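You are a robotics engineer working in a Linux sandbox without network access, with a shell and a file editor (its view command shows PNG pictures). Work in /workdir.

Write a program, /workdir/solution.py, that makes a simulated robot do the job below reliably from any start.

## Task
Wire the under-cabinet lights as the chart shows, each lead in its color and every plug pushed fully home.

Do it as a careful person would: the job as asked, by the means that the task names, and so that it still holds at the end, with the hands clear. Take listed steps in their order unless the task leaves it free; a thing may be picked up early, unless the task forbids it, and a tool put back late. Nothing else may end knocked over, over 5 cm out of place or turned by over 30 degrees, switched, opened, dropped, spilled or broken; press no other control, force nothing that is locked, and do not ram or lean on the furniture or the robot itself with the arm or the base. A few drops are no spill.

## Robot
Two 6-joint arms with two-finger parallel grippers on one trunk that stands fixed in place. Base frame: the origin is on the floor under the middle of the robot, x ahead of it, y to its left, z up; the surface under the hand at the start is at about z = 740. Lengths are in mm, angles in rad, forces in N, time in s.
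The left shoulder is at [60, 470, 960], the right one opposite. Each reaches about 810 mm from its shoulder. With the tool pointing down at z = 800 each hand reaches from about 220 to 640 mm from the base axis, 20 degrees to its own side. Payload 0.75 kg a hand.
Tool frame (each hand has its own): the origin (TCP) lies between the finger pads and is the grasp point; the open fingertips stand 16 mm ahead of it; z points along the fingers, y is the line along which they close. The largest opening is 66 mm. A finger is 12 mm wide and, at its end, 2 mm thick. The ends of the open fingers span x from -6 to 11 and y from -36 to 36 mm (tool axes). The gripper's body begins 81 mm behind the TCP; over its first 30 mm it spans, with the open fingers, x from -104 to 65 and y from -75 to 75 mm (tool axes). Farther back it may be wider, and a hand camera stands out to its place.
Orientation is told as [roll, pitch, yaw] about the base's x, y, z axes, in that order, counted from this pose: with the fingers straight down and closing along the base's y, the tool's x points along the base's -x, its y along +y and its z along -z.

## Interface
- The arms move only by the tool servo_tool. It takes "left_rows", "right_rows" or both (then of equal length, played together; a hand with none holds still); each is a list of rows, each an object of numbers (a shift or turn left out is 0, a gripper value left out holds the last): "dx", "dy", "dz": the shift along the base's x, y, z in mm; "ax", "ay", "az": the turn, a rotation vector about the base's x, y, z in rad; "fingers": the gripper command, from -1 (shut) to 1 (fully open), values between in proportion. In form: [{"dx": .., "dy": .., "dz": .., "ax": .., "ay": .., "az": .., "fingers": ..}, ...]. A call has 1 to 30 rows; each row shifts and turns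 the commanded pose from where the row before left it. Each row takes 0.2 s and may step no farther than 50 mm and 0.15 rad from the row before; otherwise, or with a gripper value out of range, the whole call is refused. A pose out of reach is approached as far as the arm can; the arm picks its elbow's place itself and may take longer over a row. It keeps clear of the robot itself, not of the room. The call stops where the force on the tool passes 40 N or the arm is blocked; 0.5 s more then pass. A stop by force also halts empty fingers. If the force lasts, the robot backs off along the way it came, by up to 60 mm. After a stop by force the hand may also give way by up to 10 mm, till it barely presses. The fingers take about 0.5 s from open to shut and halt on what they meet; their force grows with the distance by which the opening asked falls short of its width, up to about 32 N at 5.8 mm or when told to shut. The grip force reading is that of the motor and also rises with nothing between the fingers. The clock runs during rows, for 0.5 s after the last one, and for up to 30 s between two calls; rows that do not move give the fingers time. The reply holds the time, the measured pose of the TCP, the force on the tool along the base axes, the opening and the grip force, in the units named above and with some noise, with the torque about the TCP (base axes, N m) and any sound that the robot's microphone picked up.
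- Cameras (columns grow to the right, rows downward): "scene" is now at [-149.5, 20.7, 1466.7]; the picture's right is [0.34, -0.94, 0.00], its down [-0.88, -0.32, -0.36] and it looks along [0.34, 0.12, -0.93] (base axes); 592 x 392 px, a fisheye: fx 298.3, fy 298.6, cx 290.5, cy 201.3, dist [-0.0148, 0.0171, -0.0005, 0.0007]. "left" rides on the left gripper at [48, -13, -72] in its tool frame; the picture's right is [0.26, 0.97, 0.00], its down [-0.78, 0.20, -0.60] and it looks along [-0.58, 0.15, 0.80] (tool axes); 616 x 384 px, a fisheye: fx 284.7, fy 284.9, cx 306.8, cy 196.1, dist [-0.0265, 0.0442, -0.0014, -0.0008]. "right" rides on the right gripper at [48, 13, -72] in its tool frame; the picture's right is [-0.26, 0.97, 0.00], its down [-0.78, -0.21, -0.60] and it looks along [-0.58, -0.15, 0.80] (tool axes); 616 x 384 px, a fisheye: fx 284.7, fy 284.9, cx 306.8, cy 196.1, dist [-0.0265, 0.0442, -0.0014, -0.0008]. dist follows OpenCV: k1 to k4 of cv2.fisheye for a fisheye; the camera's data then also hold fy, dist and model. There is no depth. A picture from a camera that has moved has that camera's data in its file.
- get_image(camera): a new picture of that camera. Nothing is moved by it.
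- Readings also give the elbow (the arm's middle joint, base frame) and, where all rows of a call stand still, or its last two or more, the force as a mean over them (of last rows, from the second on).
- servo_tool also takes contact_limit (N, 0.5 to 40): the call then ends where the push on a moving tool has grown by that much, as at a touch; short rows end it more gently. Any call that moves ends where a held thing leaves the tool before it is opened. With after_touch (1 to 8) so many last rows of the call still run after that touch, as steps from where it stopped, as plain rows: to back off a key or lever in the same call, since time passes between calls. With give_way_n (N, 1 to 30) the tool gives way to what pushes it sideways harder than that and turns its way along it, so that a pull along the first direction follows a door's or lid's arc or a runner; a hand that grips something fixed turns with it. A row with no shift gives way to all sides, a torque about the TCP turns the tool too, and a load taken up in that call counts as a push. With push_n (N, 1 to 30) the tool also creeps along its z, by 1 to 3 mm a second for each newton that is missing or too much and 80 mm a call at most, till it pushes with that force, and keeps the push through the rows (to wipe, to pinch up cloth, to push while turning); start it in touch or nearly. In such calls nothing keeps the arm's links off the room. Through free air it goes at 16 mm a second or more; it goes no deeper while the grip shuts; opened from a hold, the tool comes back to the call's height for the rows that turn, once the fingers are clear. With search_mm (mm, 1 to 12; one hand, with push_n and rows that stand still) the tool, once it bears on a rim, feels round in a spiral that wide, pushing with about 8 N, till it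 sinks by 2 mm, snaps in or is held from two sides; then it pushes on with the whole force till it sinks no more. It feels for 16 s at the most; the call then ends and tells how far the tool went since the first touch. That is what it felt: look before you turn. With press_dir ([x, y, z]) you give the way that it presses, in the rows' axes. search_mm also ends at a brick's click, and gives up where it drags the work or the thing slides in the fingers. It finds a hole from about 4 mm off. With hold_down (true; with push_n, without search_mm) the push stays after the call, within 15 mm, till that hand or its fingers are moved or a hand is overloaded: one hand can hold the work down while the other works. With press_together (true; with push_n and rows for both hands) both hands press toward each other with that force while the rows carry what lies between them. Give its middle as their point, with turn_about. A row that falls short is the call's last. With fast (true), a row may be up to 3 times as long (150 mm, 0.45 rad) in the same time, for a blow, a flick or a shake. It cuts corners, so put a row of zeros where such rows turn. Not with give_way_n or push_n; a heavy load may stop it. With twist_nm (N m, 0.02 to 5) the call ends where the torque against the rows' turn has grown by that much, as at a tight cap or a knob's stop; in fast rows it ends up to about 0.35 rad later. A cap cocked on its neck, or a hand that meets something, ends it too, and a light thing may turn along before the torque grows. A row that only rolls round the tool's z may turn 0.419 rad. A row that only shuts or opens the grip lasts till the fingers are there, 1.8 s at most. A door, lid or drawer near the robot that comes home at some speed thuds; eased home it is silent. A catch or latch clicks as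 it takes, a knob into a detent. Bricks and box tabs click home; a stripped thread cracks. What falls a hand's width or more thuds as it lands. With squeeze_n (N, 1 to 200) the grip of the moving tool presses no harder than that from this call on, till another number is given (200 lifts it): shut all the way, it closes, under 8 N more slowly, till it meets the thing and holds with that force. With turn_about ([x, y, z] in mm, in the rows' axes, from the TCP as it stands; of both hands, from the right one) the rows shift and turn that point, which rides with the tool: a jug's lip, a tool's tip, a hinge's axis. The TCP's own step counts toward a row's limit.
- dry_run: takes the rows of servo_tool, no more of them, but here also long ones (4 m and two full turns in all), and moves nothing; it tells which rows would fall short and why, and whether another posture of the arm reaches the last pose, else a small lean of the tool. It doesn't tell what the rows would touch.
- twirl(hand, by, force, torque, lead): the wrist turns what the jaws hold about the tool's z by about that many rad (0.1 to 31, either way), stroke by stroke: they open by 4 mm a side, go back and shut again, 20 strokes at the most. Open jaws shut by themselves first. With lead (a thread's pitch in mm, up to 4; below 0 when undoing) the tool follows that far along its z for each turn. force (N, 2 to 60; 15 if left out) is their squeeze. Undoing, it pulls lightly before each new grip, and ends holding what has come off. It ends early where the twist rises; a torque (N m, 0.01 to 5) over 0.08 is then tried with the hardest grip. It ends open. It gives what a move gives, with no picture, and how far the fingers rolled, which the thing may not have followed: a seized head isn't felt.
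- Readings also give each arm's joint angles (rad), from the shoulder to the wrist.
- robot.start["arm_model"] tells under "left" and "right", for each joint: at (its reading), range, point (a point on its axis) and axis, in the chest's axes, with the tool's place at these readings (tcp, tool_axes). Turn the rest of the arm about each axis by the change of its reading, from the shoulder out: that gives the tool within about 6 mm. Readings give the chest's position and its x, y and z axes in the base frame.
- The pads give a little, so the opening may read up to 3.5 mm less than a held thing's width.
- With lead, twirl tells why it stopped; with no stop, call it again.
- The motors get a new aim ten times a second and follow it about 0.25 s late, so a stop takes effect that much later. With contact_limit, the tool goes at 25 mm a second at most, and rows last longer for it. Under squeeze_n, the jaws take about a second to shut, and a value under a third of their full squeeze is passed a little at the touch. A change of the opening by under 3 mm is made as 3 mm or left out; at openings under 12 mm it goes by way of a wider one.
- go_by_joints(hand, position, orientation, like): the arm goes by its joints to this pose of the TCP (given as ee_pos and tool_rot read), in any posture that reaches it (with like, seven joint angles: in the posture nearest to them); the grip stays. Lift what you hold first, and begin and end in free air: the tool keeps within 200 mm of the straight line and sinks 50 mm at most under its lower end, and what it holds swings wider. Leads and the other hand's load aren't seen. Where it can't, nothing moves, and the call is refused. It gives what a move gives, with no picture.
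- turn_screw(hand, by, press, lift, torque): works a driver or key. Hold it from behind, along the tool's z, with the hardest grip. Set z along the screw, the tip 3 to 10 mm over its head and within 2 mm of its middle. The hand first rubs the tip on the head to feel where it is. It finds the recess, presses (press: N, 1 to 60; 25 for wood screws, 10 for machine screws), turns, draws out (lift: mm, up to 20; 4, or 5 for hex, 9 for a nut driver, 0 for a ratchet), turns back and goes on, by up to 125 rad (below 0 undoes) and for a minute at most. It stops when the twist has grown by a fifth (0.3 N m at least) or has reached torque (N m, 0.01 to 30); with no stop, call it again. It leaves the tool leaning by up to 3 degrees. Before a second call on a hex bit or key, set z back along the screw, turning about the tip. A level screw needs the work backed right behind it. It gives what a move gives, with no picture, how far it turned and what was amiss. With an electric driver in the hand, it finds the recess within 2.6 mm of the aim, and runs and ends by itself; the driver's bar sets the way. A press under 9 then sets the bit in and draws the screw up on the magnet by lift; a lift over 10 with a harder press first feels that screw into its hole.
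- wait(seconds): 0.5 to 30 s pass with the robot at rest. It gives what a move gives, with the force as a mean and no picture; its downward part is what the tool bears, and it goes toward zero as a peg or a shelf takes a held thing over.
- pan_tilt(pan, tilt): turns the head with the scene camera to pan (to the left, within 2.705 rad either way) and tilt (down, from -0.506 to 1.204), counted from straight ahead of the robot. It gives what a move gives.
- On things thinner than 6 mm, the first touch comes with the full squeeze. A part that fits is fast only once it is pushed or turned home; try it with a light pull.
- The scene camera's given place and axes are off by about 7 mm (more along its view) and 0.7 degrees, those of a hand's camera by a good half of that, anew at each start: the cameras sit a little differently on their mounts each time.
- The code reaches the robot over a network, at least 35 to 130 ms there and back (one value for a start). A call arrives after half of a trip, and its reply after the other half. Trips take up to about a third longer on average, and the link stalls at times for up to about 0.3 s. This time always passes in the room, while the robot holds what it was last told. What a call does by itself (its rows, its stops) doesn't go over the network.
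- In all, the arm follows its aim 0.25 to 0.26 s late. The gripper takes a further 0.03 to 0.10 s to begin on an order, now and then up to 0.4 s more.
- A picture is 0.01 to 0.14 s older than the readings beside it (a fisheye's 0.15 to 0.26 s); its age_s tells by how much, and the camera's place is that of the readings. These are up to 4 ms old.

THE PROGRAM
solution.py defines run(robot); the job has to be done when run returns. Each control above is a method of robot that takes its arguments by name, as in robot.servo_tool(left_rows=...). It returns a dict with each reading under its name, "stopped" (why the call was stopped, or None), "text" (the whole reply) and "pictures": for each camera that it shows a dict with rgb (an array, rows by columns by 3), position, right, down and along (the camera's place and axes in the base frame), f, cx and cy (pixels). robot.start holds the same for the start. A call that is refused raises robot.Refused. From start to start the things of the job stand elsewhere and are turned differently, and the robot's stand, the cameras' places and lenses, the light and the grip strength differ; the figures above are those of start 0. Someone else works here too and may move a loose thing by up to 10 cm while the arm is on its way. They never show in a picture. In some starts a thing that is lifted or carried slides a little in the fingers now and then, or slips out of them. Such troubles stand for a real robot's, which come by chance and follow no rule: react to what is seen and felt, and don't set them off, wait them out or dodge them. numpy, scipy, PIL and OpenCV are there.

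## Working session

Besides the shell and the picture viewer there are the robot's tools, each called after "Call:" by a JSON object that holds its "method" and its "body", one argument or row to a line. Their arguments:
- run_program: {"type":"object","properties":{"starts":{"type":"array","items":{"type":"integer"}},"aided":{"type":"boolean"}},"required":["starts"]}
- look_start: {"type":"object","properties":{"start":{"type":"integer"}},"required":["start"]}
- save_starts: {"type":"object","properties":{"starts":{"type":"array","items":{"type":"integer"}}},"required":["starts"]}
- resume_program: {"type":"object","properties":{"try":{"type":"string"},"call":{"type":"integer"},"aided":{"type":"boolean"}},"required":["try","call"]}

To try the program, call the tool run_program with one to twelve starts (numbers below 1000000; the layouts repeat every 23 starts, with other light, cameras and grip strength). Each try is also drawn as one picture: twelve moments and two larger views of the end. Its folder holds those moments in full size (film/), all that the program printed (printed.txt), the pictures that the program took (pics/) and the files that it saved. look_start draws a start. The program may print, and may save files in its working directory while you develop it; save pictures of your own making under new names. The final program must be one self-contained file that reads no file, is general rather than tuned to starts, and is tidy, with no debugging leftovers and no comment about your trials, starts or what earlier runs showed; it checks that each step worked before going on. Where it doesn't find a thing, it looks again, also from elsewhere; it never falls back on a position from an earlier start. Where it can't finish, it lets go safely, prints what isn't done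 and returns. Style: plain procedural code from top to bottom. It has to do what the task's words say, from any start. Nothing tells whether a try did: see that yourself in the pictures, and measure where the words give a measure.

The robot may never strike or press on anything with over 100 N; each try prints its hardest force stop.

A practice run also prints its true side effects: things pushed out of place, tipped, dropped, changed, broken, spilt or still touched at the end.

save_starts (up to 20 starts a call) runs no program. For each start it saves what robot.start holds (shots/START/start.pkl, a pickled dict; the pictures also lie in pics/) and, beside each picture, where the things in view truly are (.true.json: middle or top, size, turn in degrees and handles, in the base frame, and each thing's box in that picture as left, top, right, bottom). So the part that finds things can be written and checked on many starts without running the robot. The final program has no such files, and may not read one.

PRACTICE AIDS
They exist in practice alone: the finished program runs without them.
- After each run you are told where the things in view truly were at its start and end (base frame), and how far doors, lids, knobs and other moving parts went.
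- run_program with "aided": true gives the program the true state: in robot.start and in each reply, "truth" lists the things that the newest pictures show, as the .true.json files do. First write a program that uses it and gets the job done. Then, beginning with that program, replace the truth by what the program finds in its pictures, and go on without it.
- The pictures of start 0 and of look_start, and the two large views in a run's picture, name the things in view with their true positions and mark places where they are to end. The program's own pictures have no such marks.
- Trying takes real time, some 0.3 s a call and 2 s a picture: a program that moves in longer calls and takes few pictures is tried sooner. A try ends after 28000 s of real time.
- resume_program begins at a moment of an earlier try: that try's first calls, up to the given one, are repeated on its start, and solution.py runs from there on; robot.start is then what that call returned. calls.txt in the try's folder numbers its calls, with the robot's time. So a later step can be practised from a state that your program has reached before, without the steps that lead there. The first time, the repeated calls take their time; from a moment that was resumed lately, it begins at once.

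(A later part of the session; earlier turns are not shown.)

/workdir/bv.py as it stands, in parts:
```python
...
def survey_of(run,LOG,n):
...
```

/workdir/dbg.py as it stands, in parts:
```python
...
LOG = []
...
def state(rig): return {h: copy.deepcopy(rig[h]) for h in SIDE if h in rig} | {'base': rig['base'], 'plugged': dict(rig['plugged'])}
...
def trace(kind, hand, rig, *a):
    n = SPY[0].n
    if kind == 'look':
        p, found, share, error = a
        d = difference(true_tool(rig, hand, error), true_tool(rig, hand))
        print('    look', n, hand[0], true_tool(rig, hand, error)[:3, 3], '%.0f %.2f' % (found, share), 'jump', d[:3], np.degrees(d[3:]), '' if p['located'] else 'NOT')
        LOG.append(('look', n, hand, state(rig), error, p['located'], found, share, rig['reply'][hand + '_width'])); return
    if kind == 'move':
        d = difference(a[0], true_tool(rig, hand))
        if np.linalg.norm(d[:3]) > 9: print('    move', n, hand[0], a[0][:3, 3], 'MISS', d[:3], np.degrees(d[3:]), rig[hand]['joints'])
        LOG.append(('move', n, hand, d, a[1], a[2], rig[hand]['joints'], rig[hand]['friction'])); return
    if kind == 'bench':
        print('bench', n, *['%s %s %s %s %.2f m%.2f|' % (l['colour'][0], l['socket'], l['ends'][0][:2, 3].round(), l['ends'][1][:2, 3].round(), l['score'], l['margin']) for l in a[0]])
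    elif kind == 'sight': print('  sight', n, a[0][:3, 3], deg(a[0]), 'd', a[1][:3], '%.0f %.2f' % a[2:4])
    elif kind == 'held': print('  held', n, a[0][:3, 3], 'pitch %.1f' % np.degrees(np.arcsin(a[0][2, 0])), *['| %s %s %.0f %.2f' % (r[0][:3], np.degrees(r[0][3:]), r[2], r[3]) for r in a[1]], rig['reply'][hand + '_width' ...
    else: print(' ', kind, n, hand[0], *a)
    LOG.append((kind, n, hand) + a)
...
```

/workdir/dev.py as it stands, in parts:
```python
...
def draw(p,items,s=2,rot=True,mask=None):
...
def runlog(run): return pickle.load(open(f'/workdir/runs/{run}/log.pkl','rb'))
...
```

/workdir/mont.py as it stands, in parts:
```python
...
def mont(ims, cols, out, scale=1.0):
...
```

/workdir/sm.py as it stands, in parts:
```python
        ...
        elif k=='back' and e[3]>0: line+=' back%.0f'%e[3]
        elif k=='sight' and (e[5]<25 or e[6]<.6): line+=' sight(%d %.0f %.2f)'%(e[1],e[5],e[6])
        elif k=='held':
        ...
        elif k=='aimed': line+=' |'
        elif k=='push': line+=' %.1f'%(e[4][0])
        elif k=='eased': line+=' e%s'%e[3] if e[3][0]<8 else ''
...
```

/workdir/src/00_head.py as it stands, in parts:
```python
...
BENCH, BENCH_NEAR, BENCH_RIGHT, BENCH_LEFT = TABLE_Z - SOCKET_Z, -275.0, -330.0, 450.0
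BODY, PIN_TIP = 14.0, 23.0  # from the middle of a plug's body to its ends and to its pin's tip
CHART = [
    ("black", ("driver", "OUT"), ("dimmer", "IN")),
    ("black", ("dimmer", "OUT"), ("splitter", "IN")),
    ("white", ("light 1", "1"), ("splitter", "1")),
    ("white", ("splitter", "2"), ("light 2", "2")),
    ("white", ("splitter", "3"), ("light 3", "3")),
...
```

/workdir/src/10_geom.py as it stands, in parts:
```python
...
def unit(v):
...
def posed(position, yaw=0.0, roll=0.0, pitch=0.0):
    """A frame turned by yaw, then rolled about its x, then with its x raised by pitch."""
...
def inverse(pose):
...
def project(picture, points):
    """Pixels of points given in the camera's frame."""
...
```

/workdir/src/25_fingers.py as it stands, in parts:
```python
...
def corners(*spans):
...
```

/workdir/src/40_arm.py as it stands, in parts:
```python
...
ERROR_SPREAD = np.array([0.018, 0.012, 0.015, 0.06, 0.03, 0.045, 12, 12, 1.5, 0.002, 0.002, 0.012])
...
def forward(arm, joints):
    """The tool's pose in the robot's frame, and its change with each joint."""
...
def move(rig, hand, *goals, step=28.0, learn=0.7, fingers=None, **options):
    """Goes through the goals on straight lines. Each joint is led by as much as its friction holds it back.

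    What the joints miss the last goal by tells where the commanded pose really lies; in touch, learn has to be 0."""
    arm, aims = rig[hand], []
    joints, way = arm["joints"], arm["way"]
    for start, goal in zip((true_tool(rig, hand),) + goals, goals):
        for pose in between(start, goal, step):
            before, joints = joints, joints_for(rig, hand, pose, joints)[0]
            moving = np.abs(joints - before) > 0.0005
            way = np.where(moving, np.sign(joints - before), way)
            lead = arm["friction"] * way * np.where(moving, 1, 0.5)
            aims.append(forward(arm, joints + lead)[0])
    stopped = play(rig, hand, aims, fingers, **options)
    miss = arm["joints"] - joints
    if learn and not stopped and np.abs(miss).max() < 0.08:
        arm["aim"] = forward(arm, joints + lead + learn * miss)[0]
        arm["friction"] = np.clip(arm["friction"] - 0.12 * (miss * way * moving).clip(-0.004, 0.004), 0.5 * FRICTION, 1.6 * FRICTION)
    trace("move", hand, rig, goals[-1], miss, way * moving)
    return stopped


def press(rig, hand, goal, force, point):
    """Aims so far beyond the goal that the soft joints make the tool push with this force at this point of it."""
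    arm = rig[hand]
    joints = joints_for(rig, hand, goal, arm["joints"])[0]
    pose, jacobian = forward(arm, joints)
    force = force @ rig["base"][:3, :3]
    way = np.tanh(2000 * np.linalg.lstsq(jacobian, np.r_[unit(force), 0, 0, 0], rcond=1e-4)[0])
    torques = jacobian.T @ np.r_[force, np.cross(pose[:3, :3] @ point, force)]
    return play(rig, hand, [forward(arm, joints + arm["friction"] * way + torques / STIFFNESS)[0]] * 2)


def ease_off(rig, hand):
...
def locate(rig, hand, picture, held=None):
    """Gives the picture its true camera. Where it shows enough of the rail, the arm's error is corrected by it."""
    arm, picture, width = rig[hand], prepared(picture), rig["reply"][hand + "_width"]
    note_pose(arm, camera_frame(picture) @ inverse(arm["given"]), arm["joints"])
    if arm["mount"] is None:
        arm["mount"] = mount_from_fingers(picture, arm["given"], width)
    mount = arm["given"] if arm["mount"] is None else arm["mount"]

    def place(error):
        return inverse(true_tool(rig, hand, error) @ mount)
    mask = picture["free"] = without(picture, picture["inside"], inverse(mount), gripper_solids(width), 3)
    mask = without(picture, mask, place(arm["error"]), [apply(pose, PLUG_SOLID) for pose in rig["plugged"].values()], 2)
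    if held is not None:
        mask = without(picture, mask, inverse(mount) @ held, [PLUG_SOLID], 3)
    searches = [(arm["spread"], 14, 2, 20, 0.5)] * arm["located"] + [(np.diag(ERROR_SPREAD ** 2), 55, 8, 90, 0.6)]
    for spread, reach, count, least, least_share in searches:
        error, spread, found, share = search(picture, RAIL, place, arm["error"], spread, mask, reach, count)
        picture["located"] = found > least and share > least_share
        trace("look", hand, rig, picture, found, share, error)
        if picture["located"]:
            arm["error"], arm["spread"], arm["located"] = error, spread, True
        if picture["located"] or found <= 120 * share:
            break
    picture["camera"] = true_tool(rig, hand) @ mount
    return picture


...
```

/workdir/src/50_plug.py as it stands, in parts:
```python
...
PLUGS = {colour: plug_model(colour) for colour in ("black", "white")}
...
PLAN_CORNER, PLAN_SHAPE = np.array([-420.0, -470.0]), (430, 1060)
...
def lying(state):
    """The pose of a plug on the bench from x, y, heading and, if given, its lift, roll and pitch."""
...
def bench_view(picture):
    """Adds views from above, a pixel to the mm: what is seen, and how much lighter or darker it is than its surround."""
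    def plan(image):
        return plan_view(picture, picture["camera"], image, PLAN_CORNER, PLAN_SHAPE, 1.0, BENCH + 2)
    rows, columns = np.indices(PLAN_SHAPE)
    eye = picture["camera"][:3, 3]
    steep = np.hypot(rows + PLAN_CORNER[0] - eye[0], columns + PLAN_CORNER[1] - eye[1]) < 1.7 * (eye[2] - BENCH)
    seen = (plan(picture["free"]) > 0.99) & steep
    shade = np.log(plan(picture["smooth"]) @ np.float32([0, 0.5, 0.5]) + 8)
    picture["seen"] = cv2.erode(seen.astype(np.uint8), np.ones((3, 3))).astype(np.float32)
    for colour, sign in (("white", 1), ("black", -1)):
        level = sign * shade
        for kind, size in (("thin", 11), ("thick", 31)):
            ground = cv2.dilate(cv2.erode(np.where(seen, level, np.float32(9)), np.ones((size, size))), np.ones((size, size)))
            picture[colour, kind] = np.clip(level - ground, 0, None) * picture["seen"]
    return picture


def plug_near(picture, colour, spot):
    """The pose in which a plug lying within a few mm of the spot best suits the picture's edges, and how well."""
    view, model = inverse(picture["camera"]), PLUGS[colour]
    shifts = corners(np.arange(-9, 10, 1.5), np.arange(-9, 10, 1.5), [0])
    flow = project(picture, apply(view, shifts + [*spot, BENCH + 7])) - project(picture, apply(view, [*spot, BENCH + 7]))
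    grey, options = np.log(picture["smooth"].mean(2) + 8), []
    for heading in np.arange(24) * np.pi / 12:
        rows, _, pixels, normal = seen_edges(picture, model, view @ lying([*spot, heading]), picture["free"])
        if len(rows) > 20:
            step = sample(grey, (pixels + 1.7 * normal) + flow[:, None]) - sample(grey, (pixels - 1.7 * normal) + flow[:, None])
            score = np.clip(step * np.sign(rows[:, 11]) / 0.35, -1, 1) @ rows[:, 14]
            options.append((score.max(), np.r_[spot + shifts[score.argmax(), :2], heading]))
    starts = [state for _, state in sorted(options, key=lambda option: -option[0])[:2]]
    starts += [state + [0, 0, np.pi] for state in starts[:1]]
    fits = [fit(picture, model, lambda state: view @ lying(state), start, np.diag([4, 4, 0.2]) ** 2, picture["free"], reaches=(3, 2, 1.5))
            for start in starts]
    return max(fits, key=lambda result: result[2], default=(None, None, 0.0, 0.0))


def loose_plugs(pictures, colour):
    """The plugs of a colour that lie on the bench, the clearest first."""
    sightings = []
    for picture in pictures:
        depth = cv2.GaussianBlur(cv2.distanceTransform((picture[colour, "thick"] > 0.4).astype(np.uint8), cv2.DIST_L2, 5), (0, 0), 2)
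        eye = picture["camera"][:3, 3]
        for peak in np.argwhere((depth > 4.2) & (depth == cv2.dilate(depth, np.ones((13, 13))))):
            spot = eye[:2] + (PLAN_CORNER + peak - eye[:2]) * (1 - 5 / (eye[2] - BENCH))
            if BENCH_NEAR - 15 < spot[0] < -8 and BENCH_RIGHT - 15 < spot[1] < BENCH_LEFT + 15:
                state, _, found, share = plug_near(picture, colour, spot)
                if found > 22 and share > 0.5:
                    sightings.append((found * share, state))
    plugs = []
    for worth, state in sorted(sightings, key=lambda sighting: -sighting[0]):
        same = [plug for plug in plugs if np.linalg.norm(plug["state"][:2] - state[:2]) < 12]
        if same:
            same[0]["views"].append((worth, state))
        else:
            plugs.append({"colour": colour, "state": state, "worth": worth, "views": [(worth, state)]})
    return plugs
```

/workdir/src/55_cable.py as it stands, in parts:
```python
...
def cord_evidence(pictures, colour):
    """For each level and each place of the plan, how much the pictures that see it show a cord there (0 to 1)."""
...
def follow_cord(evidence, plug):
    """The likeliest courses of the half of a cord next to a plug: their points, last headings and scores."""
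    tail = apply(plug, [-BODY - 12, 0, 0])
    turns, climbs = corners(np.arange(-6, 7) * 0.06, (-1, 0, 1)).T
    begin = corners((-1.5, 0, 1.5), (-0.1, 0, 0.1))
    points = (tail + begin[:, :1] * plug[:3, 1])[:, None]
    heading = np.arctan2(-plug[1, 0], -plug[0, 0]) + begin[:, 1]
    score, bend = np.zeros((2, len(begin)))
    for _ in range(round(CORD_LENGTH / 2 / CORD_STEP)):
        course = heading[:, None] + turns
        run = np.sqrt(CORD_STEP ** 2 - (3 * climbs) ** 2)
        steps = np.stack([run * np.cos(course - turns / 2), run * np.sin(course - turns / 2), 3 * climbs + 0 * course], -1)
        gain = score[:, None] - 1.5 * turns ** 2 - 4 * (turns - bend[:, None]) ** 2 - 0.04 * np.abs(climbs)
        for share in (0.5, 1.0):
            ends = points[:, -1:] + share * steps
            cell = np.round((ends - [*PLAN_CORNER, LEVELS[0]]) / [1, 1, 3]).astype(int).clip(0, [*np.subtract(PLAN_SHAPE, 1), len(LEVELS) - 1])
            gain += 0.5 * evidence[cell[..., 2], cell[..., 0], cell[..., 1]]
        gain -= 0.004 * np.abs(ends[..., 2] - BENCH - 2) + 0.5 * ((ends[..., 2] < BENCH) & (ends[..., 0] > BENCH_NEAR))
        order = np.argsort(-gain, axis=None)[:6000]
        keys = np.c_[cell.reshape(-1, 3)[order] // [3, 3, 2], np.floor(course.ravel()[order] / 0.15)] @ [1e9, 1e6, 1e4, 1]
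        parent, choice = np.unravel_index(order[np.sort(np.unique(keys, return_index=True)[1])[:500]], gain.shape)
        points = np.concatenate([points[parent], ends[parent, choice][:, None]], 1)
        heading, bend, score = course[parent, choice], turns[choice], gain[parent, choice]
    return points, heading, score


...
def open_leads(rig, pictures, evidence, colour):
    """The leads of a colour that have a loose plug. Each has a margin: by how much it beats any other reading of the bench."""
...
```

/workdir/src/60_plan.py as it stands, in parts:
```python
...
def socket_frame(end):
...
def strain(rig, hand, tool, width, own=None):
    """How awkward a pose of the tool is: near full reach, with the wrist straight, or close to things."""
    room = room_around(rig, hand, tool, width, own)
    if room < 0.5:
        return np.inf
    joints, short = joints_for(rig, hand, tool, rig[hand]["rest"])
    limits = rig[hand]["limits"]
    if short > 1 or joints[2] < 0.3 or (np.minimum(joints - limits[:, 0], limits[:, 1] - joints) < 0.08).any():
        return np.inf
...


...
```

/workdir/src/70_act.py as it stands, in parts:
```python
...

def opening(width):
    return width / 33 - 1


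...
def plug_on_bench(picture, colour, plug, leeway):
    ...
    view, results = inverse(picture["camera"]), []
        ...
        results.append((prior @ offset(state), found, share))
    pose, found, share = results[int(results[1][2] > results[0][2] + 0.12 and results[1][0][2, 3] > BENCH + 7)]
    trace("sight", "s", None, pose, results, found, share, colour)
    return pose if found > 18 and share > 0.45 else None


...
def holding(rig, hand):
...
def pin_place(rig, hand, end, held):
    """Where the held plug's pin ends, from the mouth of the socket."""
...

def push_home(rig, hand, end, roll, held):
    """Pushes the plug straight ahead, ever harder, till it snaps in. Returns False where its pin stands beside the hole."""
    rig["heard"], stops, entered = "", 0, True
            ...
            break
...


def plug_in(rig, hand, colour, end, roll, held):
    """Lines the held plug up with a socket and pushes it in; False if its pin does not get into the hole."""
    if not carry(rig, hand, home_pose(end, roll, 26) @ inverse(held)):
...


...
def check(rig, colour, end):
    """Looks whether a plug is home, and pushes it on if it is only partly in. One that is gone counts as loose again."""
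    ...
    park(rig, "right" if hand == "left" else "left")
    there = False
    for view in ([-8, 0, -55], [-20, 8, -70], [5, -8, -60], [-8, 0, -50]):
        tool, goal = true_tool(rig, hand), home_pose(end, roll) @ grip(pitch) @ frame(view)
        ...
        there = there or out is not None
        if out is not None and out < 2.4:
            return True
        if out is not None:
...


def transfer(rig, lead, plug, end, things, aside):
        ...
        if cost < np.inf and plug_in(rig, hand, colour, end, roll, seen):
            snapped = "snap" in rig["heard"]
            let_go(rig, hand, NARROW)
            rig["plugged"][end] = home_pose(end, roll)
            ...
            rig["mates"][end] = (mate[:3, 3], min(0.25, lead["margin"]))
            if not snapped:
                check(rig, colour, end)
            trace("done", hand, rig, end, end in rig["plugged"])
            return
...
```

```bash
cd /workdir && cp -r src src_bak_0345 && python3 - <<'E'
import re
def sub(f,a,b):
    s=open(f).read(); assert s.count(a)==1,(f,a,s.count(a)); open(f,'w').write(s.replace(a,b))
f='src/40_arm.py'
sub(f,'''    miss = arm["joints"] - joints
    if learn and not stopped and np.abs(miss).max() < 0.08:
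''','''    miss = arm["joints"] - joints
    if not stopped and np.abs(miss).max() > 0.08:
        arm["aim"], stopped = forward(arm, arm["joints"] + lead)[0], "fell short"
    if learn and not stopped:
''')
sub(f,'''    way = np.tanh(2000 * np.linalg.lstsq(jacobian, np.r_[unit(force), 0, 0, 0], rcond=1e-4)[0])
''','''    way = np.tanh(1000 * (joints - arm["joints"] + np.linalg.lstsq(jacobian, np.r_[unit(force), 0, 0, 0], rcond=1e-4)[0]))
''')
sub(f,'''[(np.diag(ERROR_SPREAD ** 2), 55, 8, 90, 0.6)]''','''[(np.diag(1.5 * ERROR_SPREAD) ** 2, 70, 12, 90, 0.6)]''')
f='src/60_plan.py'
sub(f,'''    if room < 0.5:
''','''    if room < 0.5 or not rig[hand]["located"]:
''')
sub(f,'''joints[2] < 0.3 or (np''','''not 0.3 < joints[2] < 2.55 or (np''')
f='src/50_plug.py'
sub(f,'''BENCH_NEAR - 15 < spot[0]''','''BENCH_NEAR < spot[0]''')
f='src/55_cable.py'
sub(f,'''corners(np.arange(-6, 7) * 0.06, (-1, 0, 1)).T''','''corners(np.r_[-0.52, -0.44, np.arange(-6, 7) * 0.06, 0.44, 0.52], (-1, 0, 1)).T''')
f='src/70_act.py'
sub(f,'''results[1][0][2, 3] > BENCH + 7)]''','''results[1][0][2, 3] > BENCH + 8.5)]''')
sub(f,'''found > 18 and share > 0.45''','''found > 16 and share > 0.35''')
s=open(f).read()
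a=s.index('def push_home');b=s.index('def plug_in')
s=s[:a]+'''def push(rig, hand, end, roll, held, force, lean):
    """Pushes the plug along its pin, with the hand leaning back about the socket's mouth by so many degrees."""
    depth = np.clip(pin_place(rig, hand, end, held)[0] + 1.5 - force / 20, 1.5, PIN_TIP - BODY + 2)
    goal = socket_frame(end) @ posed([0, 0, 0], 0, 0, np.radians(lean)) @ posed([depth - PIN_TIP, 0, 0], 0, roll)
    press(rig, hand, goal @ inverse(held), np.array([force, 0, 0]), held[:3, 3])
    trace("push", hand, rig, force, pin_place(rig, hand, end, held), rig["reply"][hand + "_contact_force"], lean)


def push_home(rig, hand, end, roll, held, pushes=PUSHES):
    """Pushes the plug ever harder till it is heard to snap in, and then flat against its device. Returns whether it snapped."""
    rig["heard"] = ""
    for force, lean in pushes:
        push(rig, hand, end, roll, held, force, lean)
        if "snap" in rig["heard"]:
            push(rig, hand, end, roll, held, 18, lean + 3)
            break
        depth, *aside = pin_place(rig, hand, end, held)
        beside_hole = np.linalg.norm(aside) > 2.5 + abs(lean) / 3 or (force >= 10 and depth < 2.0)
        if beside_hole or not holding(rig, hand):
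            break
    ease_off(rig, hand)
    trace("eased", hand, rig, pin_place(rig, hand, end, held))
    return "snap" in rig["heard"]


'''+s[b:]
s=s.replace('''False if its pin does not get into the hole."""''','''False if it does not snap in."""''')
s=s.replace('''
def opening(width):''','''
# Force and lean of each push. A pin that jams in its socket is freed by rocking the plug.
PUSHES = [(5, 0), (10, 0), (14, 0), (16, 3)] + [step for force in (18, 23, 28) for step in ((5, -3), (force, 0), (force, 3), (force, 6))]


def opening(width):''')
s=s.replace('''    there = False
    for view in''','''    there, allowed = False, 1.5
    for view in''')
s=s.replace('''out < 2.4:
            return True''','''out < allowed:
            return True''')
s=s.replace('''                push_home(rig, hand, end, roll, held)
            let_go''','''                push_home(rig, hand, end, roll, held, PUSHES[:4] if out < 3 else PUSHES)
                allowed = 2.4
            let_go''')
s=s.replace('''            snapped = "snap" in rig["heard"]
''','').replace('''            if not snapped:
                check(rig, colour, end)
''','')
open(f,'w').write(s)
sub('dbg.py',"""'d', a[1][:3], '%.0f %.2f' % a[2:4])""","""'%.2f|%.2f' % (a[1][0][2], a[1][1][2]), '%.0f %.2f' % a[2:4])""")
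sub('sm.py',"""line+=' %.1f'%(e[4][0])""","""line+=' %.1f'%(e[4][0])+('' if len(e)<7 or not e[6] else '^' if e[6]>0 else 'v')""")
sub('sm.py',"""(e[5]<25 or e[6]<.6): line+=' sight(%d %.0f %.2f)'%(e[1],e[5],e[6])""","""(e[5]<22 or e[6]<.5 or e[3][2,3]>-24): line+=' sight(%d %.0f %.2f z%.0f)'%(e[1],e[5],e[6],e[3][2,3]+25)""")
E
./build.sh; grep -v '^$' runs/016_start5/printed.txt | grep -E '^bench|plan|done|MISS' | cut -c1-330 | head -60
```

```text
1269 solution.py
    move 1 r [ 260. -440.  935.] MISS [ -1.7  -2.  -12.6] [-1.5  0.8 -0.2] [ 0.1 -0.5  2.4  0.   1.2  0.1]
    move 6 l [-230.1  -41.   160. ] MISS [-0.5 -0.5  9.6] [-1.5  0.2 -0.1] [1.1 0.5 1.3 0.2 1.4 1. ]
    move 18 r [-230.1 -131.   160. ] MISS [ 2.7  5.8 10.8] [ 1.6 -0.5 -0.1] [1.1 0.5 1.3 0.2 1.4 1. ]
bench 23 b None [-149.  133.] [-105.  212.] 0.50 m0.41| b None [-128.  288.] [-145.  377.] 0.44 m0.41| w None [-121.  -36.] [ -97. -123.] 0.55 m0.55| w None [-49. 100.] [-97.  25.] 0.49 m0.49| w None [-133. -179.] [-127. -269.] 0.42 m0.42|
  plan 23 p ('light 3', '3') [-126.8 -268.8  -25. ] (np.float64(3.8783798991065114e-05), 'right', np.float64(0.3490658503988659), 0, 28.0) None
  done 51 r ('light 3', '3') True
    move 52 r [-223.2 -524.9  163. ] MISS [ -2.4  -3.3 -12.7] [-1.2  1.3  0.2] [ 0.1 -0.4  2.4  0.1  1.2  0.1]
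    move 53 l [-230.1  -41.   160. ] MISS [-2.2 -4.9  8.1] [-0.9  0.  -0.1] [1.  0.5 1.3 0.2 1.5 1.1]
bench 70 b None [-149.  133.] [-105.  212.] 0.56 m0.48| b None [-128.  288.] [-145.  377.] 0.55 m0.48| w ('light 3', '3') [ -14. -268.] [-131. -177.] 1.72 m1.72| w None [ -98. -123.] [-122.  -36.] 0.54 m0.54| w None [-50. 100.] [-98.  24.] 0.50 m0.50|
  plan 70 p ('splitter', '3') [-131.1 -176.9  -25. ] (np.float64(0.9164611425940989), 'right', np.float64(0.3490658503988659), 0, 28.0) None
  done 97 r ('splitter', '3') True
    move 98 r [-223.2 -524.9  163. ] MISS [ -1.7  -7.3 -24.6] [-1.6  0.8  0.3] [ 0.1 -0.4  2.3  0.1  1.3  0.1]
    move 99 l [-230.1  -41.   160. ] MISS [ 1.1 -4.  10.1] [-0.7 -0.  -0.1] [1.  0.5 1.3 0.2 1.5 1.1]
    move 111 r [-230.1 -131.   160. ] MISS [ -1.6  -0.4 -14.3] [-0.5  0.9  0.9] [1.  0.5 1.3 0.2 1.5 1. ]
    move 114 r [-230.1 -260.   160. ] MISS [-1.4 -4.2 -7.8] [-0.5  0.  -0. ] [0.9 0.1 1.8 0.2 1.3 0.8]
bench 116 b None [-150.  133.] [-105.  212.] 0.55 m0.43| b None [-128.  288.] [-145.  377.] 0.53 m0.43| w None [ -98. -123.] [-122.  -36.] 0.54 m0.54| w None [-50. 100.] [-98.  24.] 0.48 m0.48|
  plan 116 p ('splitter', '2') [-122.5  -36.2  -25. ] (np.float64(0.00013291708980170668), 'left', np.float64(0.3490658503988659), 0, 28.0) None
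    move 127 l [-122.3  -37.    22.4] MISS [ 1.8 -3.1 11.3] [-0.8 -0.5 -0.5] [ 1.   0.8  1.3 -0.3  1.1  1.7]
  done 162 l ('splitter', '2') True
    move 163 l [-230.1  -41.   160. ] MISS [-3.3  4.3 -9. ] [-0.3  0.6 -1.1] [1.  0.5 1.2 0.2 1.5 1.1]
    move 166 l [-230.1   96.   160. ] MISS [ -0.4   2.9 -10.8] [ 0.6  0.3 -0. ] [0.9 0.1 1.8 0.2 1.3 0.9]
bench 180 b None [-105.  213.] [-150.  133.] 0.56 m0.45| b None [-129.  288.] [-145.  377.] 0.53 m0.45| w ('splitter', '2') [-14. -34.] [ -94. -123.] 1.77 m1.77| w None [-98.  24.] [-49. 100.] 0.50 m0.50|
  plan 180 p ('light 2', '2') [ -94.3 -123.2  -25. ] (np.float64(2.8604036271581434), 'right', np.float64(0.3490658503988659), 3, 28.0) None
  done 211 r ('light 2', '2') True
    move 212 r [-223.2 -524.9  163. ] MISS [ -3.2  -4.  -16.6] [-1.2  1.   0.7] [ 0.1 -0.4  2.4  0.1  1.2  0.1]
    move 213 l [-230.1  -41.   160. ] MISS [-1.6 -4.6 11.1] [-1.1 -0.5 -0.4] [1.  0.5 1.3 0.3 1.5 1.1]
bench 230 b None [-105.  212.] [-150.  133.] 0.58 m0.46| b None [-129.  288.] [-144.  377.] 0.54 m0.46| w None [-50. 100.] [-98.  24.] 0.48 m0.48|
  plan 230 p ('splitter', '1') [-98.2  24.  -25. ] (np.float64(3.8783798991065114e-05), 'left', np.float64(0.3490658503988659), 0, 28.0) None
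  done 261 l ('splitter', '1') True
    move 265 l [-230.1   96.   160. ] MISS [-0.9  3.6 -9.7] [ 0.4  0.2 -0.4] [0.9 0.1 1.8 0.2 1.3 0.9]
    move 274 r [-230.1 -131.   160. ] MISS [-0.8  5.9  9.7] [ 1.  -0.   0.2] [1.  0.5 1.4 0.2 1.4 1. ]
bench 279 b None [-105.  212.] [-150.  133.] 0.57 m0.48| b None [-145.  377.] [-129.  288.] 0.53 m0.48| w ('splitter', '1') [-14.   0.] [-54. 112.] 1.51 m1.51|
  plan 279 p ('light 1', '1') [-54.4 112.  -25. ] (np.float64(0.04746878714238984), 'left', np.float64(0.3490658503988659), 0, 28.0) None
    move 281 l [-69.5 123.   37.2] MISS [ 4.1 -5.5  6.3] [-0.2 -0.9  0.1] [ 0.6  0.4  2.   0.1  0.4 -0. ]
  done 308 l ('light 1', '1') True
bench 326 b None [-129.  288.] [-145.  377.] 0.52 m0.22|
  plan 326 p ('splitter', 'IN') [-128.7  288.   -25. ] (np.float64(0.35745095784636816), 'left', np.float64(0.3490658503988659), 0, 28.0) None
  done 357 l ('splitter', 'IN') True
    move 361 l [-230.1   96.   160. ] MISS [-0.4  3.3 -9.1] [ 0.3  0.1 -0.4] [0.9 0.1 1.8 0.2 1.3 0.9]
    move 370 r [-230.1 -131.   160. ] MISS [0.2 6.2 7.3] [ 1.1 -0.1  0.2] [1.  0.5 1.4 0.2 1.5 1. ]
bench 375 b ('splitter', 'IN') [-14.  44.] [-135.  302.] 1.47 m1.47|
  plan 375 p ('dimmer', 'OUT') [-134.6  301.9  -25. ] (np.float64(3.8783798991065114e-05), 'left', np.float64(0.3490658503988659), 0, 28.0) None
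  done 427 l ('dimmer', 'OUT') True
    move 440 r [-230.1 -131.   160. ] MISS [3.8 2.6 9.7] [ 1.3 -0.5  0.1] [1.  0.5 1.3 0.2 1.5 1. ]
bench 445 b None [-106.  213.] [-282.  401.] 0.06 m0.06|
  plan 445 p ('driver', 'OUT') [-282.4  401.3  -25. ] (np.float64(0.12635839900743137), 'left', np.float64(0.3490658503988659), 0, 28.0) None
    move 447 l [-279.5  382.8   37.2] MISS [-10.4   2.9 -63.1] [ 6.3 -6.2 24.9] [ 0.3 -0.4  2.6 -0.2  1.   1.8]
    move 450 l [-280.2  402.5    9.1] MISS [-12.5   0.9 -65.8] [ 5.2 -7.3 25.3] [ 0.2 -0.3  2.7 -0.3  0.8  1.6]
    move 453 l [-280.9  405.9    5.5] MISS [-13.1   2.9 -64.1] [ 6.  -6.1 25.2] [ 0.2 -0.3  2.7 -0.3  0.8  1.7]
    move 454 l [-280.9  405.9    5.5] MISS [-11.2   2.5 -64.5] [ 6.1 -6.3 25.5] [ 0.2 -0.3  2.7 -0.3  0.8  1.7]
    move 455 l [-281.7  411.3   -9.5] MISS [-14.3   3.6 -74. ] [ 6.5 -7.3 28.8] [ 0.1 -0.2  2.7 -0.3  0.8  1.7]
    move 457 l [-281.7  411.3   -9.5] MISS [-12.3   1.9 -76.2] [ 7.2 -7.6 30.2] [ 0.1 -0.3  2.7 -0.3  0.8  1.6]
    move 459 l [-281.7  411.3   -9.5] MISS [-15.    1.7 -74.8] [ 7.3 -7.3 31.2] [ 0.1 -0.3  2.7 -0.3  0.8  1.6]
    move 462 l [-266.2  399.1  108.6] MISS [ -7.4   5.  -65.3] [ 9.1 -9.7 30.1] [ 0.  -0.5  2.4 -0.   1.3  0.7]
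    move 463 l [-230.1  -41.   160. ] MISS [ -7.1   9.6 -54.9] [  7.8 -10.1  30.2] [1.  0.6 0.9 0.4 1.8 0.5]
    move 466 l [-230.1   96.   160. ] MISS [-11.6  10.2 -57.4] [  8.1 -10.2  30.6] [0.8 0.2 1.6 0.3 1.7 0.3]
    move 469 l [-230.1  233.   160. ] MISS [-11.2  10.5 -63.9] [  8.5 -10.2  30.8] [ 0.5 -0.1  1.9  0.3  1.7 -0. ]
    move 472 l [-230.1  370.   160. ] MISS [-11.9  11.9 -67.2] [ 9.1 -9.5 31. ] [ 0.1 -0.2  2.   0.1  1.7 -0.4]
    move 475 l [-227.   355.1  163. ] MISS [-10.1   7.7 -65.8] [ 2.5 -9.5 32.3] [ 0.1 -0.3  2.1  0.1  1.6 -0.4]
    move 476 r [-230.1 -131.   160. ] MISS [0.8 4.3 9.2] [ 1.  -0.2  0.3] [1.  0.5 1.4 0.2 1.4 1. ]
```

```bash
cd /workdir && python3 bv.py 016_start5 279 326 375 445
```

```text
279 ['b [-105.  212.] [-150.  133.] 0.57 m0.48', 'b [-145.  377.] [-129.  288.] 0.53 m0.48', 'w [-14.   0.] [-54. 112.] 1.51 m1.51']
326 ['b [-129.  288.] [-145.  377.] 0.52 m0.22']
375 ['b [-14.  44.] [-135.  302.] 1.47 m1.47']
445 ['b [-106.  213.] [-282.  401.] 0.06 m0.06']
```

View /workdir/v/a.png

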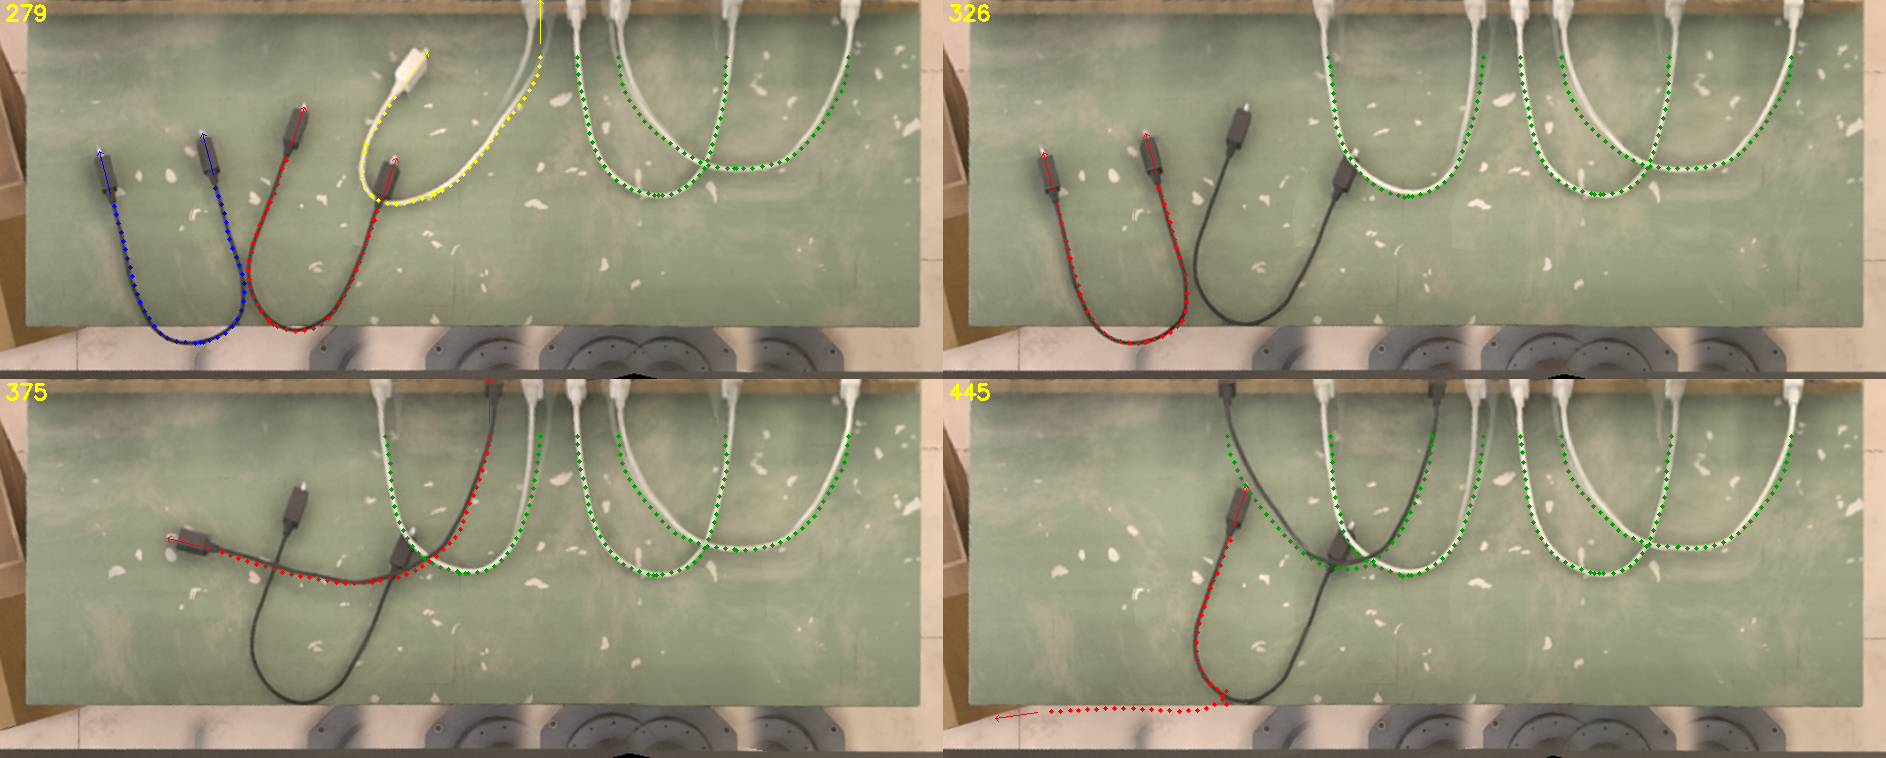

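```bash
cd /workdir && cat > t21.py <<'E'
from bv import *
run='016_start5';S,LOG=runlog(run)
for n in (279,326,375,445):
    P,rig,e=survey_of(run,LOG,n)
    for p in P:
        colour='black'
        depth = cv2.GaussianBlur(cv2.distanceTransform((p[colour, "thick"] > 0.4).astype(np.uint8), cv2.DIST_L2, 5), (0, 0), 2)
        eye = p["camera"][:3, 3]
        out=[]
        for peak in np.argwhere((depth > 3.) & (depth == cv2.dilate(depth, np.ones((13, 13))))):
            spot = eye[:2] + (PLAN_CORNER + peak - eye[:2]) * (1 - 5 / (eye[2] - BENCH))
            if -275<spot[0]<-20 and -330<spot[1]<450:
                s,_,f,sh=plug_near(p,colour,spot); out.append('%s d%.1f %.0f %.2f'%(spot.round(),depth[tuple(peak)],f,sh))
        if out: print(n,eye.round(),out)
E
python3 t21.py
```

```text
279 [-262.  -55.  248.] ['[-274.  187.] d3.3 39 0.54', '[-240.  249.] d4.6 23 0.41', '[-227.  250.] d4.7 17 0.30', '[-153.  369.] d7.4 27 0.87', '[-133.   52.] d3.7 15 0.27', '[-116.   61.] d4.6 14 0.26', '[-115.  -54.] d3.4 25 0.46']
279 [-263.   83.  254.] ['[-241.  252.] d4.1 17 0.31', '[-155.  134.] d9.2 48 0.86', '[-128.  145.] d3.9 22 0.40', '[-114.   58.] d7.1 19 0.33', '[-106.  212.] d9.1 49 0.87', '[-77. 116.] d3.7 14 0.26', '[-62. 131.] d3.1 16 0.29']
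279 [-262.  223.  250.] ['[-133.  287.] d5.9 48 0.85', '[-112.  214.] d6.5 49 0.87']
279 [-266.  360.  249.] ['[-229.  259.] d4.5 23 0.41', '[-172.  142.] d3.5 15 0.41', '[-152.  375.] d5.7 49 0.88', '[-143.  378.] d5.9 49 0.88']
279 [-263. -120.  233.] ['[-159.  129.] d6.3 28 0.74', '[-154. -102.] d4.7 20 0.37', '[-153. -139.] d3.6 17 0.30', '[-148. -122.] d4.7 17 0.30', '[-144. -146.] d3.9 17 0.30', '[-139. -130.] d4.8 16 0.28', '[-124. -138.] d4.5 24 0.42', '[ -59. -172.] d4.7 20 0.35', '[ -46. -286.] d4.7 16 0.29']
279 [-263. -247.  246.] ['[ -85. -238.] d4.9 15 0.28', '[ -66. -269.] d5.3 15 0.28']
326 [-259.  -53.  246.] ['[-153.  369.] d7.6 32 0.89', '[-144.   15.] d8.7 14 0.25', '[-138.  -48.] d3.9 17 0.30', '[-115.  -54.] d3.3 27 0.48']
326 [-263.   83.  249.] ['[-146.  119.] d7.4 28 0.50', '[-115.  114.] d3.3 30 0.45', '[-108.  213.] d9.2 50 0.89']
326 [-265.  223.  251.] ['[-132.  287.] d6.0 52 0.93', '[-113.  215.] d6.5 51 0.91']
326 [-264.  361.  248.] ['[-162.  128.] d3.5 12 0.44', '[-152.  375.] d5.8 44 0.80']
326 [-264. -118.  236.] ['[-155.  118.] d5.2 16 0.50', '[-154. -138.] d3.5 17 0.30', '[-154. -100.] d4.3 21 0.37', '[-145. -146.] d3.8 16 0.29', '[-139. -130.] d5.0 17 0.31', '[-124. -139.] d4.9 24 0.43', '[ -57. -172.] d4.2 19 0.34', '[ -44. -287.] d4.6 17 0.30']
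326 [-263. -247.  244.] ['[ -85. -236.] d5.9 15 0.26', '[ -67. -268.] d5.5 20 0.35']
375 [-260.  -56.  249.] ['[-275.  206.] d3.6 22 0.39', '[-144.   14.] d8.8 15 0.26', '[-115.  -54.] d3.2 25 0.44']
375 [-264.   83.  253.] ['[-149.  117.] d9.2 18 0.33', '[-109.  213.] d9.1 49 0.87']
375 [-265.  225.  251.] ['[-136.  297.] d7.7 51 0.92', '[-113.  215.] d6.4 49 0.88']
375 [-265.  358.  246.] ['[-134.  303.] d8.3 42 0.86']
375 [-264. -121.  235.] ['[-154.  -99.] d4.3 21 0.38', '[-154.  116.] d6.5 23 0.53', '[-153. -139.] d3.7 17 0.31', '[-144. -147.] d3.9 17 0.31', '[-139. -130.] d4.9 15 0.27', '[-124. -138.] d5.0 23 0.41', '[ -59. -172.] d4.8 19 0.33', '[ -45. -287.] d4.5 16 0.29']
375 [-261. -249.  246.] ['[-147.   24.] d3.6 14 0.28', '[-137.  100.] d4.2 16 0.49', '[ -86. -236.] d6.0 16 0.29', '[ -65. -269.] d5.2 18 0.32']
445 [-260.  -54.  243.] ['[-274.  196.] d4.0 34 0.47', '[-144.   16.] d8.2 12 0.22', '[-136.  -47.] d3.1 18 0.33', '[-115.  -54.] d3.4 22 0.40']
445 [-261.   83.  249.] ['[-145.  123.] d9.4 28 0.50', '[-126.  110.] d4.1 26 0.47', '[-109.  213.] d9.3 44 0.79']
445 [-264.  222.  250.] ['[-113.  215.] d6.4 49 0.88']
445 [-267. -116.  232.] ['[-155. -104.] d3.9 20 0.31', '[-153. -139.] d3.4 18 0.32', '[-145. -146.] d3.8 18 0.32', '[-139. -130.] d5.1 18 0.33', '[-123. -138.] d4.9 24 0.44', '[ -68. -171.] d4.6 18 0.33', '[ -56. -280.] d3.1 19 0.34', '[ -55. -173.] d4.6 19 0.34', '[ -44. -287.] d4.1 14 0.26']
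445 [-262. -246.  243.] ['[-143.  101.] d3.2 12 0.70', '[ -87. -235.] d6.3 20 0.36', '[ -63. -270.] d4.8 17 0.31']
```

```bash
cd /workdir && python3 - <<'E'
def sub(f,a,b):
    s=open(f).read(); assert s.count(a)==1,(f,a,s.count(a)); open(f,'w').write(s.replace(a,b))
f='src/50_plug.py'
sub(f,'''    for colour, sign in (("white", 1), ("black", -1)):
        level = sign * shade
        for kind, size in (("thin", 11), ("thick", 31)):
            ground = cv2.dilate(cv2.erode(np.where(seen, level, np.float32(9)), np.ones((size, size))), np.ones((size, size)))
            picture[colour, kind] = np.clip(level - ground, 0, None) * picture["seen"]
''','''    usual = cv2.medianBlur((45 * np.where(seen, shade, np.median(shade[seen]))).astype(np.uint8), 61) / np.float32(45)
    for colour, sign in (("white", 1), ("black", -1)):
        level = sign * shade
        for kind, size in (("thin", 11), ("thick", 31)):
            ground = cv2.dilate(cv2.erode(np.where(seen, level, np.float32(9)), np.ones((size, size))), np.ones((size, size)))
            picture[colour, kind] = np.clip(level - np.maximum(ground, sign * usual), 0, None) * picture["seen"]
''')
sub(f,'corners(np.arange(-9, 10, 1.5), np.arange(-9, 10, 1.5), [0])','corners(np.arange(-12, 13, 1.5), np.arange(-12, 13, 1.5), [0])')
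E
cat > t22.py <<'E'
"""re-read all surveys of the runs with the present code"""
from bv import *
import bv,dev,sys
for run in sorted(sum([glob.glob(f'runs/{a}*') for a in sys.argv[1:]],[])):
    run=run[5:];S,LOG=runlog(run);line=''
    for e in LOG:
        if e[0]!='bench': continue
        try: P,rig,e=survey_of(run,LOG,e[1])
        except Exception as x: line+=' (%d err)'%e[1];continue
        rig['mates']={};txt=''
        for colour,total in (('black',4),('white',6)):
            n=total-sum(end in rig['plugged'] for c,*pair in CHART if c==colour for end in pair)
            if not n: continue
            pl=loose_plugs(P,colour);w=[p['worth'] for p in pl]
            if len(pl)<n or w[n-1]<22 or (len(w)>n and w[n]>18): txt+=' %s%d %s'%(colour[0],n,[(int(p['worth']),*p['state'][:2].astype(int).tolist()) for p in pl[max(0,min(n,len(pl))-1):n+2]])
            L=open_leads(rig,P,cord_evidence(P,colour),colour)
            old=[l for l in e[3] if l['colour']==colour]
            key=lambda l:np.sort(np.array([x[1,3] for x in l['ends']]))
            for l in L:
                same=any(np.abs(key(l)-key(o)).max()<6 for o in old)
                if not same or l['margin']<.25: txt+=' %s%s%s %.2f m%.2f'%('' if same else 'NEW',colour[0],key(l).round(),l['score'],l['margin'])
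            if len(L)<len(old): txt+=' FEWER'
        if txt: line+='\n  %d:%s'%(e[1],txt)
    print(run,line,flush=True)
E
(python3 t22.py 016_start5 016_start12 016_start4 016_start6 016_start7 > o1.txt 2>&1 &  python3 t22.py 016_start8 016_start9 016_start10 016_start11 016_start13 > o2.txt 2>&1; wait); cat o1.txt o2.txt | cut -c1-250
```

```text
016_start12 
  27: b4 [(38, -91, 295), (23, -94, 455), (13, -156, 190)] b[ 54. 146.] 0.17 m0.17 w6 [(37, -99, -280), (37, -73, -153), (34, -77, -10)] NEWw[-99.   2.] 0.17 m0.01 NEWw[-153.  -59.] 0.12 m0.05 NEWw[-95. -11.] 0.11 m0.03
  80: b4 [(39, -91, 295), (22, -92, 455)] w[-162. -144.] 1.36 m0.25 w[-259. -195.] 0.33 m0.25
  117: w5 [(41, -112, -259)] NEWw[-162.  -84.] 1.15 m0.07 NEWw[-227.    3.] 0.39 m0.03 FEWER
  143: b4 [(40, -91, 295), (24, -95, 454)]
  169: b4 [(39, -90, 295), (24, -93, 454), (13, -165, 146)] w5 [(15, -101, -90)] w[-259. -227.] 0.36 m0.03 w[-85.   2.] 0.28 m0.03
  207: b4 [(36, -90, 295), (22, -93, 454)] NEWw[-162.  -68.] 1.36 m0.24 NEWw[-85.   2.] 0.43 m0.11 FEWER
  229: NEWw[-162.  -70.] 1.40 m0.25 NEWw[-85.   2.] 0.44 m0.10 FEWER
  267: b4 [(38, -90, 295), (23, -93, 454)] NEWw[-162.  -65.] 1.35 m0.61 w[-85.  35.] 0.43 m0.06 w[-259. -227.] 0.35 m0.06
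  294: w[-86.  35.] 0.44 m0.04 w[-259. -227.] 0.35 m0.04
  344: b4 [(40, -90, 294), (21, -97, 454)]
  383: b4 [(40, -90, 295), (20, -91, 455)]
  483: b4 [(38, -146, 54), (21, -98, 454), (15, -149, 457)] w3 [(21, -57, 9)]
  536: b4 [(38, -90, 295), (19, -97, 453)]
  589: b4 [(38, -146, 55), (23, -98, 454)] w1 [(20, -58, 9)]
  640: b3 [(34, -91, 294), (21, -100, 453)]
  697: b2 [(42, -90, 295), (19, -95, 454)]
  748: b1 [(44, -129, 376), (23, -97, 454)]
  774: b1 [(46, -129, 376), (21, -101, 453)]
  800: b1 [(44, -129, 377), (21, -94, 454)]
  826: b1 [(46, -129, 377), (19, -92, 455)]
  956: w1 [(21, -57, 8)]
  1069: NEWw[-162.    8.] 1.33 m1.33
016_start4 
  27: b4 [(44, -179, 229), (20, -91, 454)]
  98: b4 [(41, -159, 121), (18, -91, 454)]
  149: b4 [(23, -148, 111), (21, -95, 453)]
  202: b3 [(46, -139, 131), (19, -91, 453)]
  228: b3 [(44, -179, 229), (19, -96, 453)]
  254: b3 [(46, -139, 131), (20, -96, 453)]
  280: b3 [(43, -139, 131), (21, -92, 454)]
  306: b3 [(42, -139, 131), (19, -91, 454)]
  332: b3 [(43, -139, 131), (19, -95, 453)]
  358: b3 [(43, -139, 131), (20, -90, 455)]
  425: b2 [(46, -179, 228), (18, -87, 454)]
  478: b2 [(46, -179, 230), (19, -86, 456)]
  529: b2 [(46, -179, 230), (20, -89, 455)]
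  585: b2 [(47, -184, 320), (19, -91, 455)]
  638: b2 [(47, -184, 320), (18, -94, 454)]
  689: b1 [(44, -169, 228), (21, -96, 453)]
016_start5 
  23: b4 [(39, -144, 377), (19, -85, 454)]
  70: b4 [(41, -145, 376), (20, -85, 455)]
  279: b4 [(40, -128, 288), (18, -88, 454)]
  326: b4 [(17, -88, 454)] b[288. 377.] 0.51 m0.24
  375: b3 [(12, -152, 125)]
  445: b2 [(43, -105, 212)] FEWER
  481: b2 [(26, 2, 245), (24, -138, 123)]
  518: b2 [(22, -137, 122), (20, 3, 245)]
  555: b2 [(28, 5, 220), (23, -137, 122)]
  592: b2 [(27, 5, 208), (21, -137, 122)]
  666: b2 [(29, 7, 220), (21, -137, 122), (16, -18, -75)]
  703: b2 [(21, -138, 122), (13, -105, 470)]
  843: b2 [(26, -102, 219), (20, -17, -77), (18, -125, 464)] NEWb[170. 220.] 0.41 m0.41
  866: b2 [(23, -102, 219), (21, -88, 467)] NEWb[170. 220.] 0.38 m0.38
  889: NEWb[171. 222.] 0.39 m0.39
  911: NEWb[171. 221.] 0.44 m0.44
  933: b2 [(26, -102, 220), (24, -102, 195), (18, -125, 464)] NEWb[171. 196.] 0.45 m0.04
  956: b2 [(28, 8, 220), (22, -102, 220), (18, -17, -76)] NEWb[171. 220.] 0.39 m0.39
  979: b2 [(30, 8, 220), (24, -103, 195), (23, -103, 222)] NEWb[171. 196.] 0.47 m0.07
  1002: b2 [(25, -103, 195), (24, -102, 220), (22, -124, 464)] NEWb[171. 196.] 0.45 m0.06
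016_start6 
  27: b4 [(41, -76, 215), (18, -95, 454)]
  78: b4 [(40, -76, 216), (20, -97, 453)]
  310: b4 [(37, -136, 146), (21, -94, 454)]
  473: b2 [(36, -134, 140), (18, -99, 453)]
016_start7 
  24: b4 [(39, -151, 377), (20, -86, 454)]
  502: b1 [(49, -148, 377), (20, -131, 449), (14, -81, 454)]
016_start10 
  24: b4 [(37, -119, 57), (21, -98, 454)] w[-213. -122.] 0.22 m0.22
  71: b3 [(38, -120, 56), (25, -89, 456)] w[-162.  -71.] 0.25 m0.25 w[-212. -122.] 0.24 m0.24
  108: b3 [(43, -127, 26), (19, -93, 454)] w[-212. -121.] 0.24 m0.24
  162: b2 [(41, -132, 309), (22, -98, 453)]
  215: b2 [(38, -142, 399), (21, -95, 454)]
  268: b2 [(42, -132, 309), (20, -96, 454)]
  315: b2 [(41, -132, 309), (22, -99, 453)]
  366: b2 [(42, -132, 310), (22, -94, 454)]
  419: b2 [(40, -132, 309), (19, -96, 454)]
  469: b2 [(39, -141, 399), (21, -94, 454)]
  518: b1 [(43, -137, 397), (21, -93, 454)]
016_start11 
  24: NEWw[-166.  -77.] 0.24 m0.24
  188: b4 [(36, -166, 141), (19, -100, 454)]
  370: b4 [(39, -132, 226), (21, -96, 454)]
016_start13 
  27: b4 [(43, -82, 67), (19, -88, 455)] w[-65.  18.] 0.41 m0.07 w[-114.  -21.] 0.29 m0.07
  79: b4 [(41, -92, 157), (20, -89, 455)]
  138: b4 [(39, -81, 67), (21, -92, 454)]
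  263: b4 [(37, -81, 67), (21, -93, 455)]
  316: b4 [(40, -81, 67), (20, -97, 454)]
  367: b4 [(38, -92, 158), (23, -88, 455)]
  417: b3 [(43, -79, 69), (22, -93, 454)]
  467: b2 [(46, -136, 230), (22, -95, 454)]
  518: b1 [(45, -131, 232), (22, -94, 454)]
016_start8 
  366: b2 [(44, -155, 271), (23, -99, 454)]
  422: b2 [(44, -155, 271), (21, -93, 455)]
  500: b1 [(40, -148, 362), (21, -101, 454)]
016_start9 
  24: b4 [(25, -192, 391), (21, -99, 453)] w[-285. -199.] 0.11 m0.11
  73: b3 [(39, -192, 391), (22, -100, 453)] w[-284. -199.] 0.10 m0.10
  122: w[-284. -199.] 0.11 m0.11
  187: w[-284. -199.] 0.11 m0.11
  235: b2 [(29, -191, 392), (19, -99, 453)] w[-284. -198.] 0.12 m0.12
  281: w[-284. -199.] 0.13 m0.13
  329: w[-284. -199.] 0.13 m0.13
  482: b1 [(45, -186, 391), (20, -97, 453)]
```

```bash
cd /workdir && python3 - <<'E'
def sub(f,a,b):
    s=open(f).read(); assert s.count(a)==1,(f,a,s.count(a)); open(f,'w').write(s.replace(a,b))
f='src/50_plug.py'
sub(f,'''        for kind, size in (("thin", 11), ("thick", 31)):
''','''        for kind, size, floor in (("thin", 11, -9), ("thick", 31, sign * usual)):
''')
sub(f,'np.maximum(ground, sign * usual)','np.maximum(ground, floor)')
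sub(f,'BENCH_RIGHT - 15 < spot[1] < BENCH_LEFT + 15','BENCH_RIGHT < spot[1] < BENCH_LEFT')
sub(f,'if found > 22 and share > 0.5:','if found > 22 and share > 0.5 and state[0] > BENCH_NEAR and BENCH_RIGHT < state[1] < BENCH_LEFT:')
E
cat > t21.py <<'E'
from bv import *
run='016_start5';S,LOG=runlog(run);ims=[]
for n in (326,375,445):
    P,rig,e=survey_of(run,LOG,n)
    for p in P[1:3]:
        view=inverse(p['camera']);spot=np.array([-150,133.])
        s,_,f,sh=plug_near(p,'black',spot)
        if s is None: continue
        print(n,s,f,sh)
        pose=view@lying(s);c=project(p,pose[:3,3]);k=7
        q=dict(p,rgb=(255*(p['rgb']/255.)**.6).astype(np.uint8))
        im=draw(q,[(PLUGS['black'],pose)],k,False,p['free']);ims.append(cv2.rotate(cv2.getRectSubPix(im,(450,450),(float(c[0]*k),float(c[1]*k))),cv2.ROTATE_180))
        t=p['black','thick'][270-45:270+45,603-45:603+45];ims.append(cv2.cvtColor(cv2.resize(cv2.rotate((t*200).clip(0,255).astype(np.uint8),cv2.ROTATE_180),(450,450)),cv2.COLOR_GRAY2BGR))
mont(ims,4,'v/a.png',1)
E
python3 t21.py
```

```text
326 [-149.29  121.46    5.81] 27.717363047460434 0.4967269363344163
375 [-147.64  121.71    2.46] 19.11840716498549 0.34262378431873636
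445 [-145.91  125.8     5.9 ] 28.61640529915008 0.5128388046442666
```

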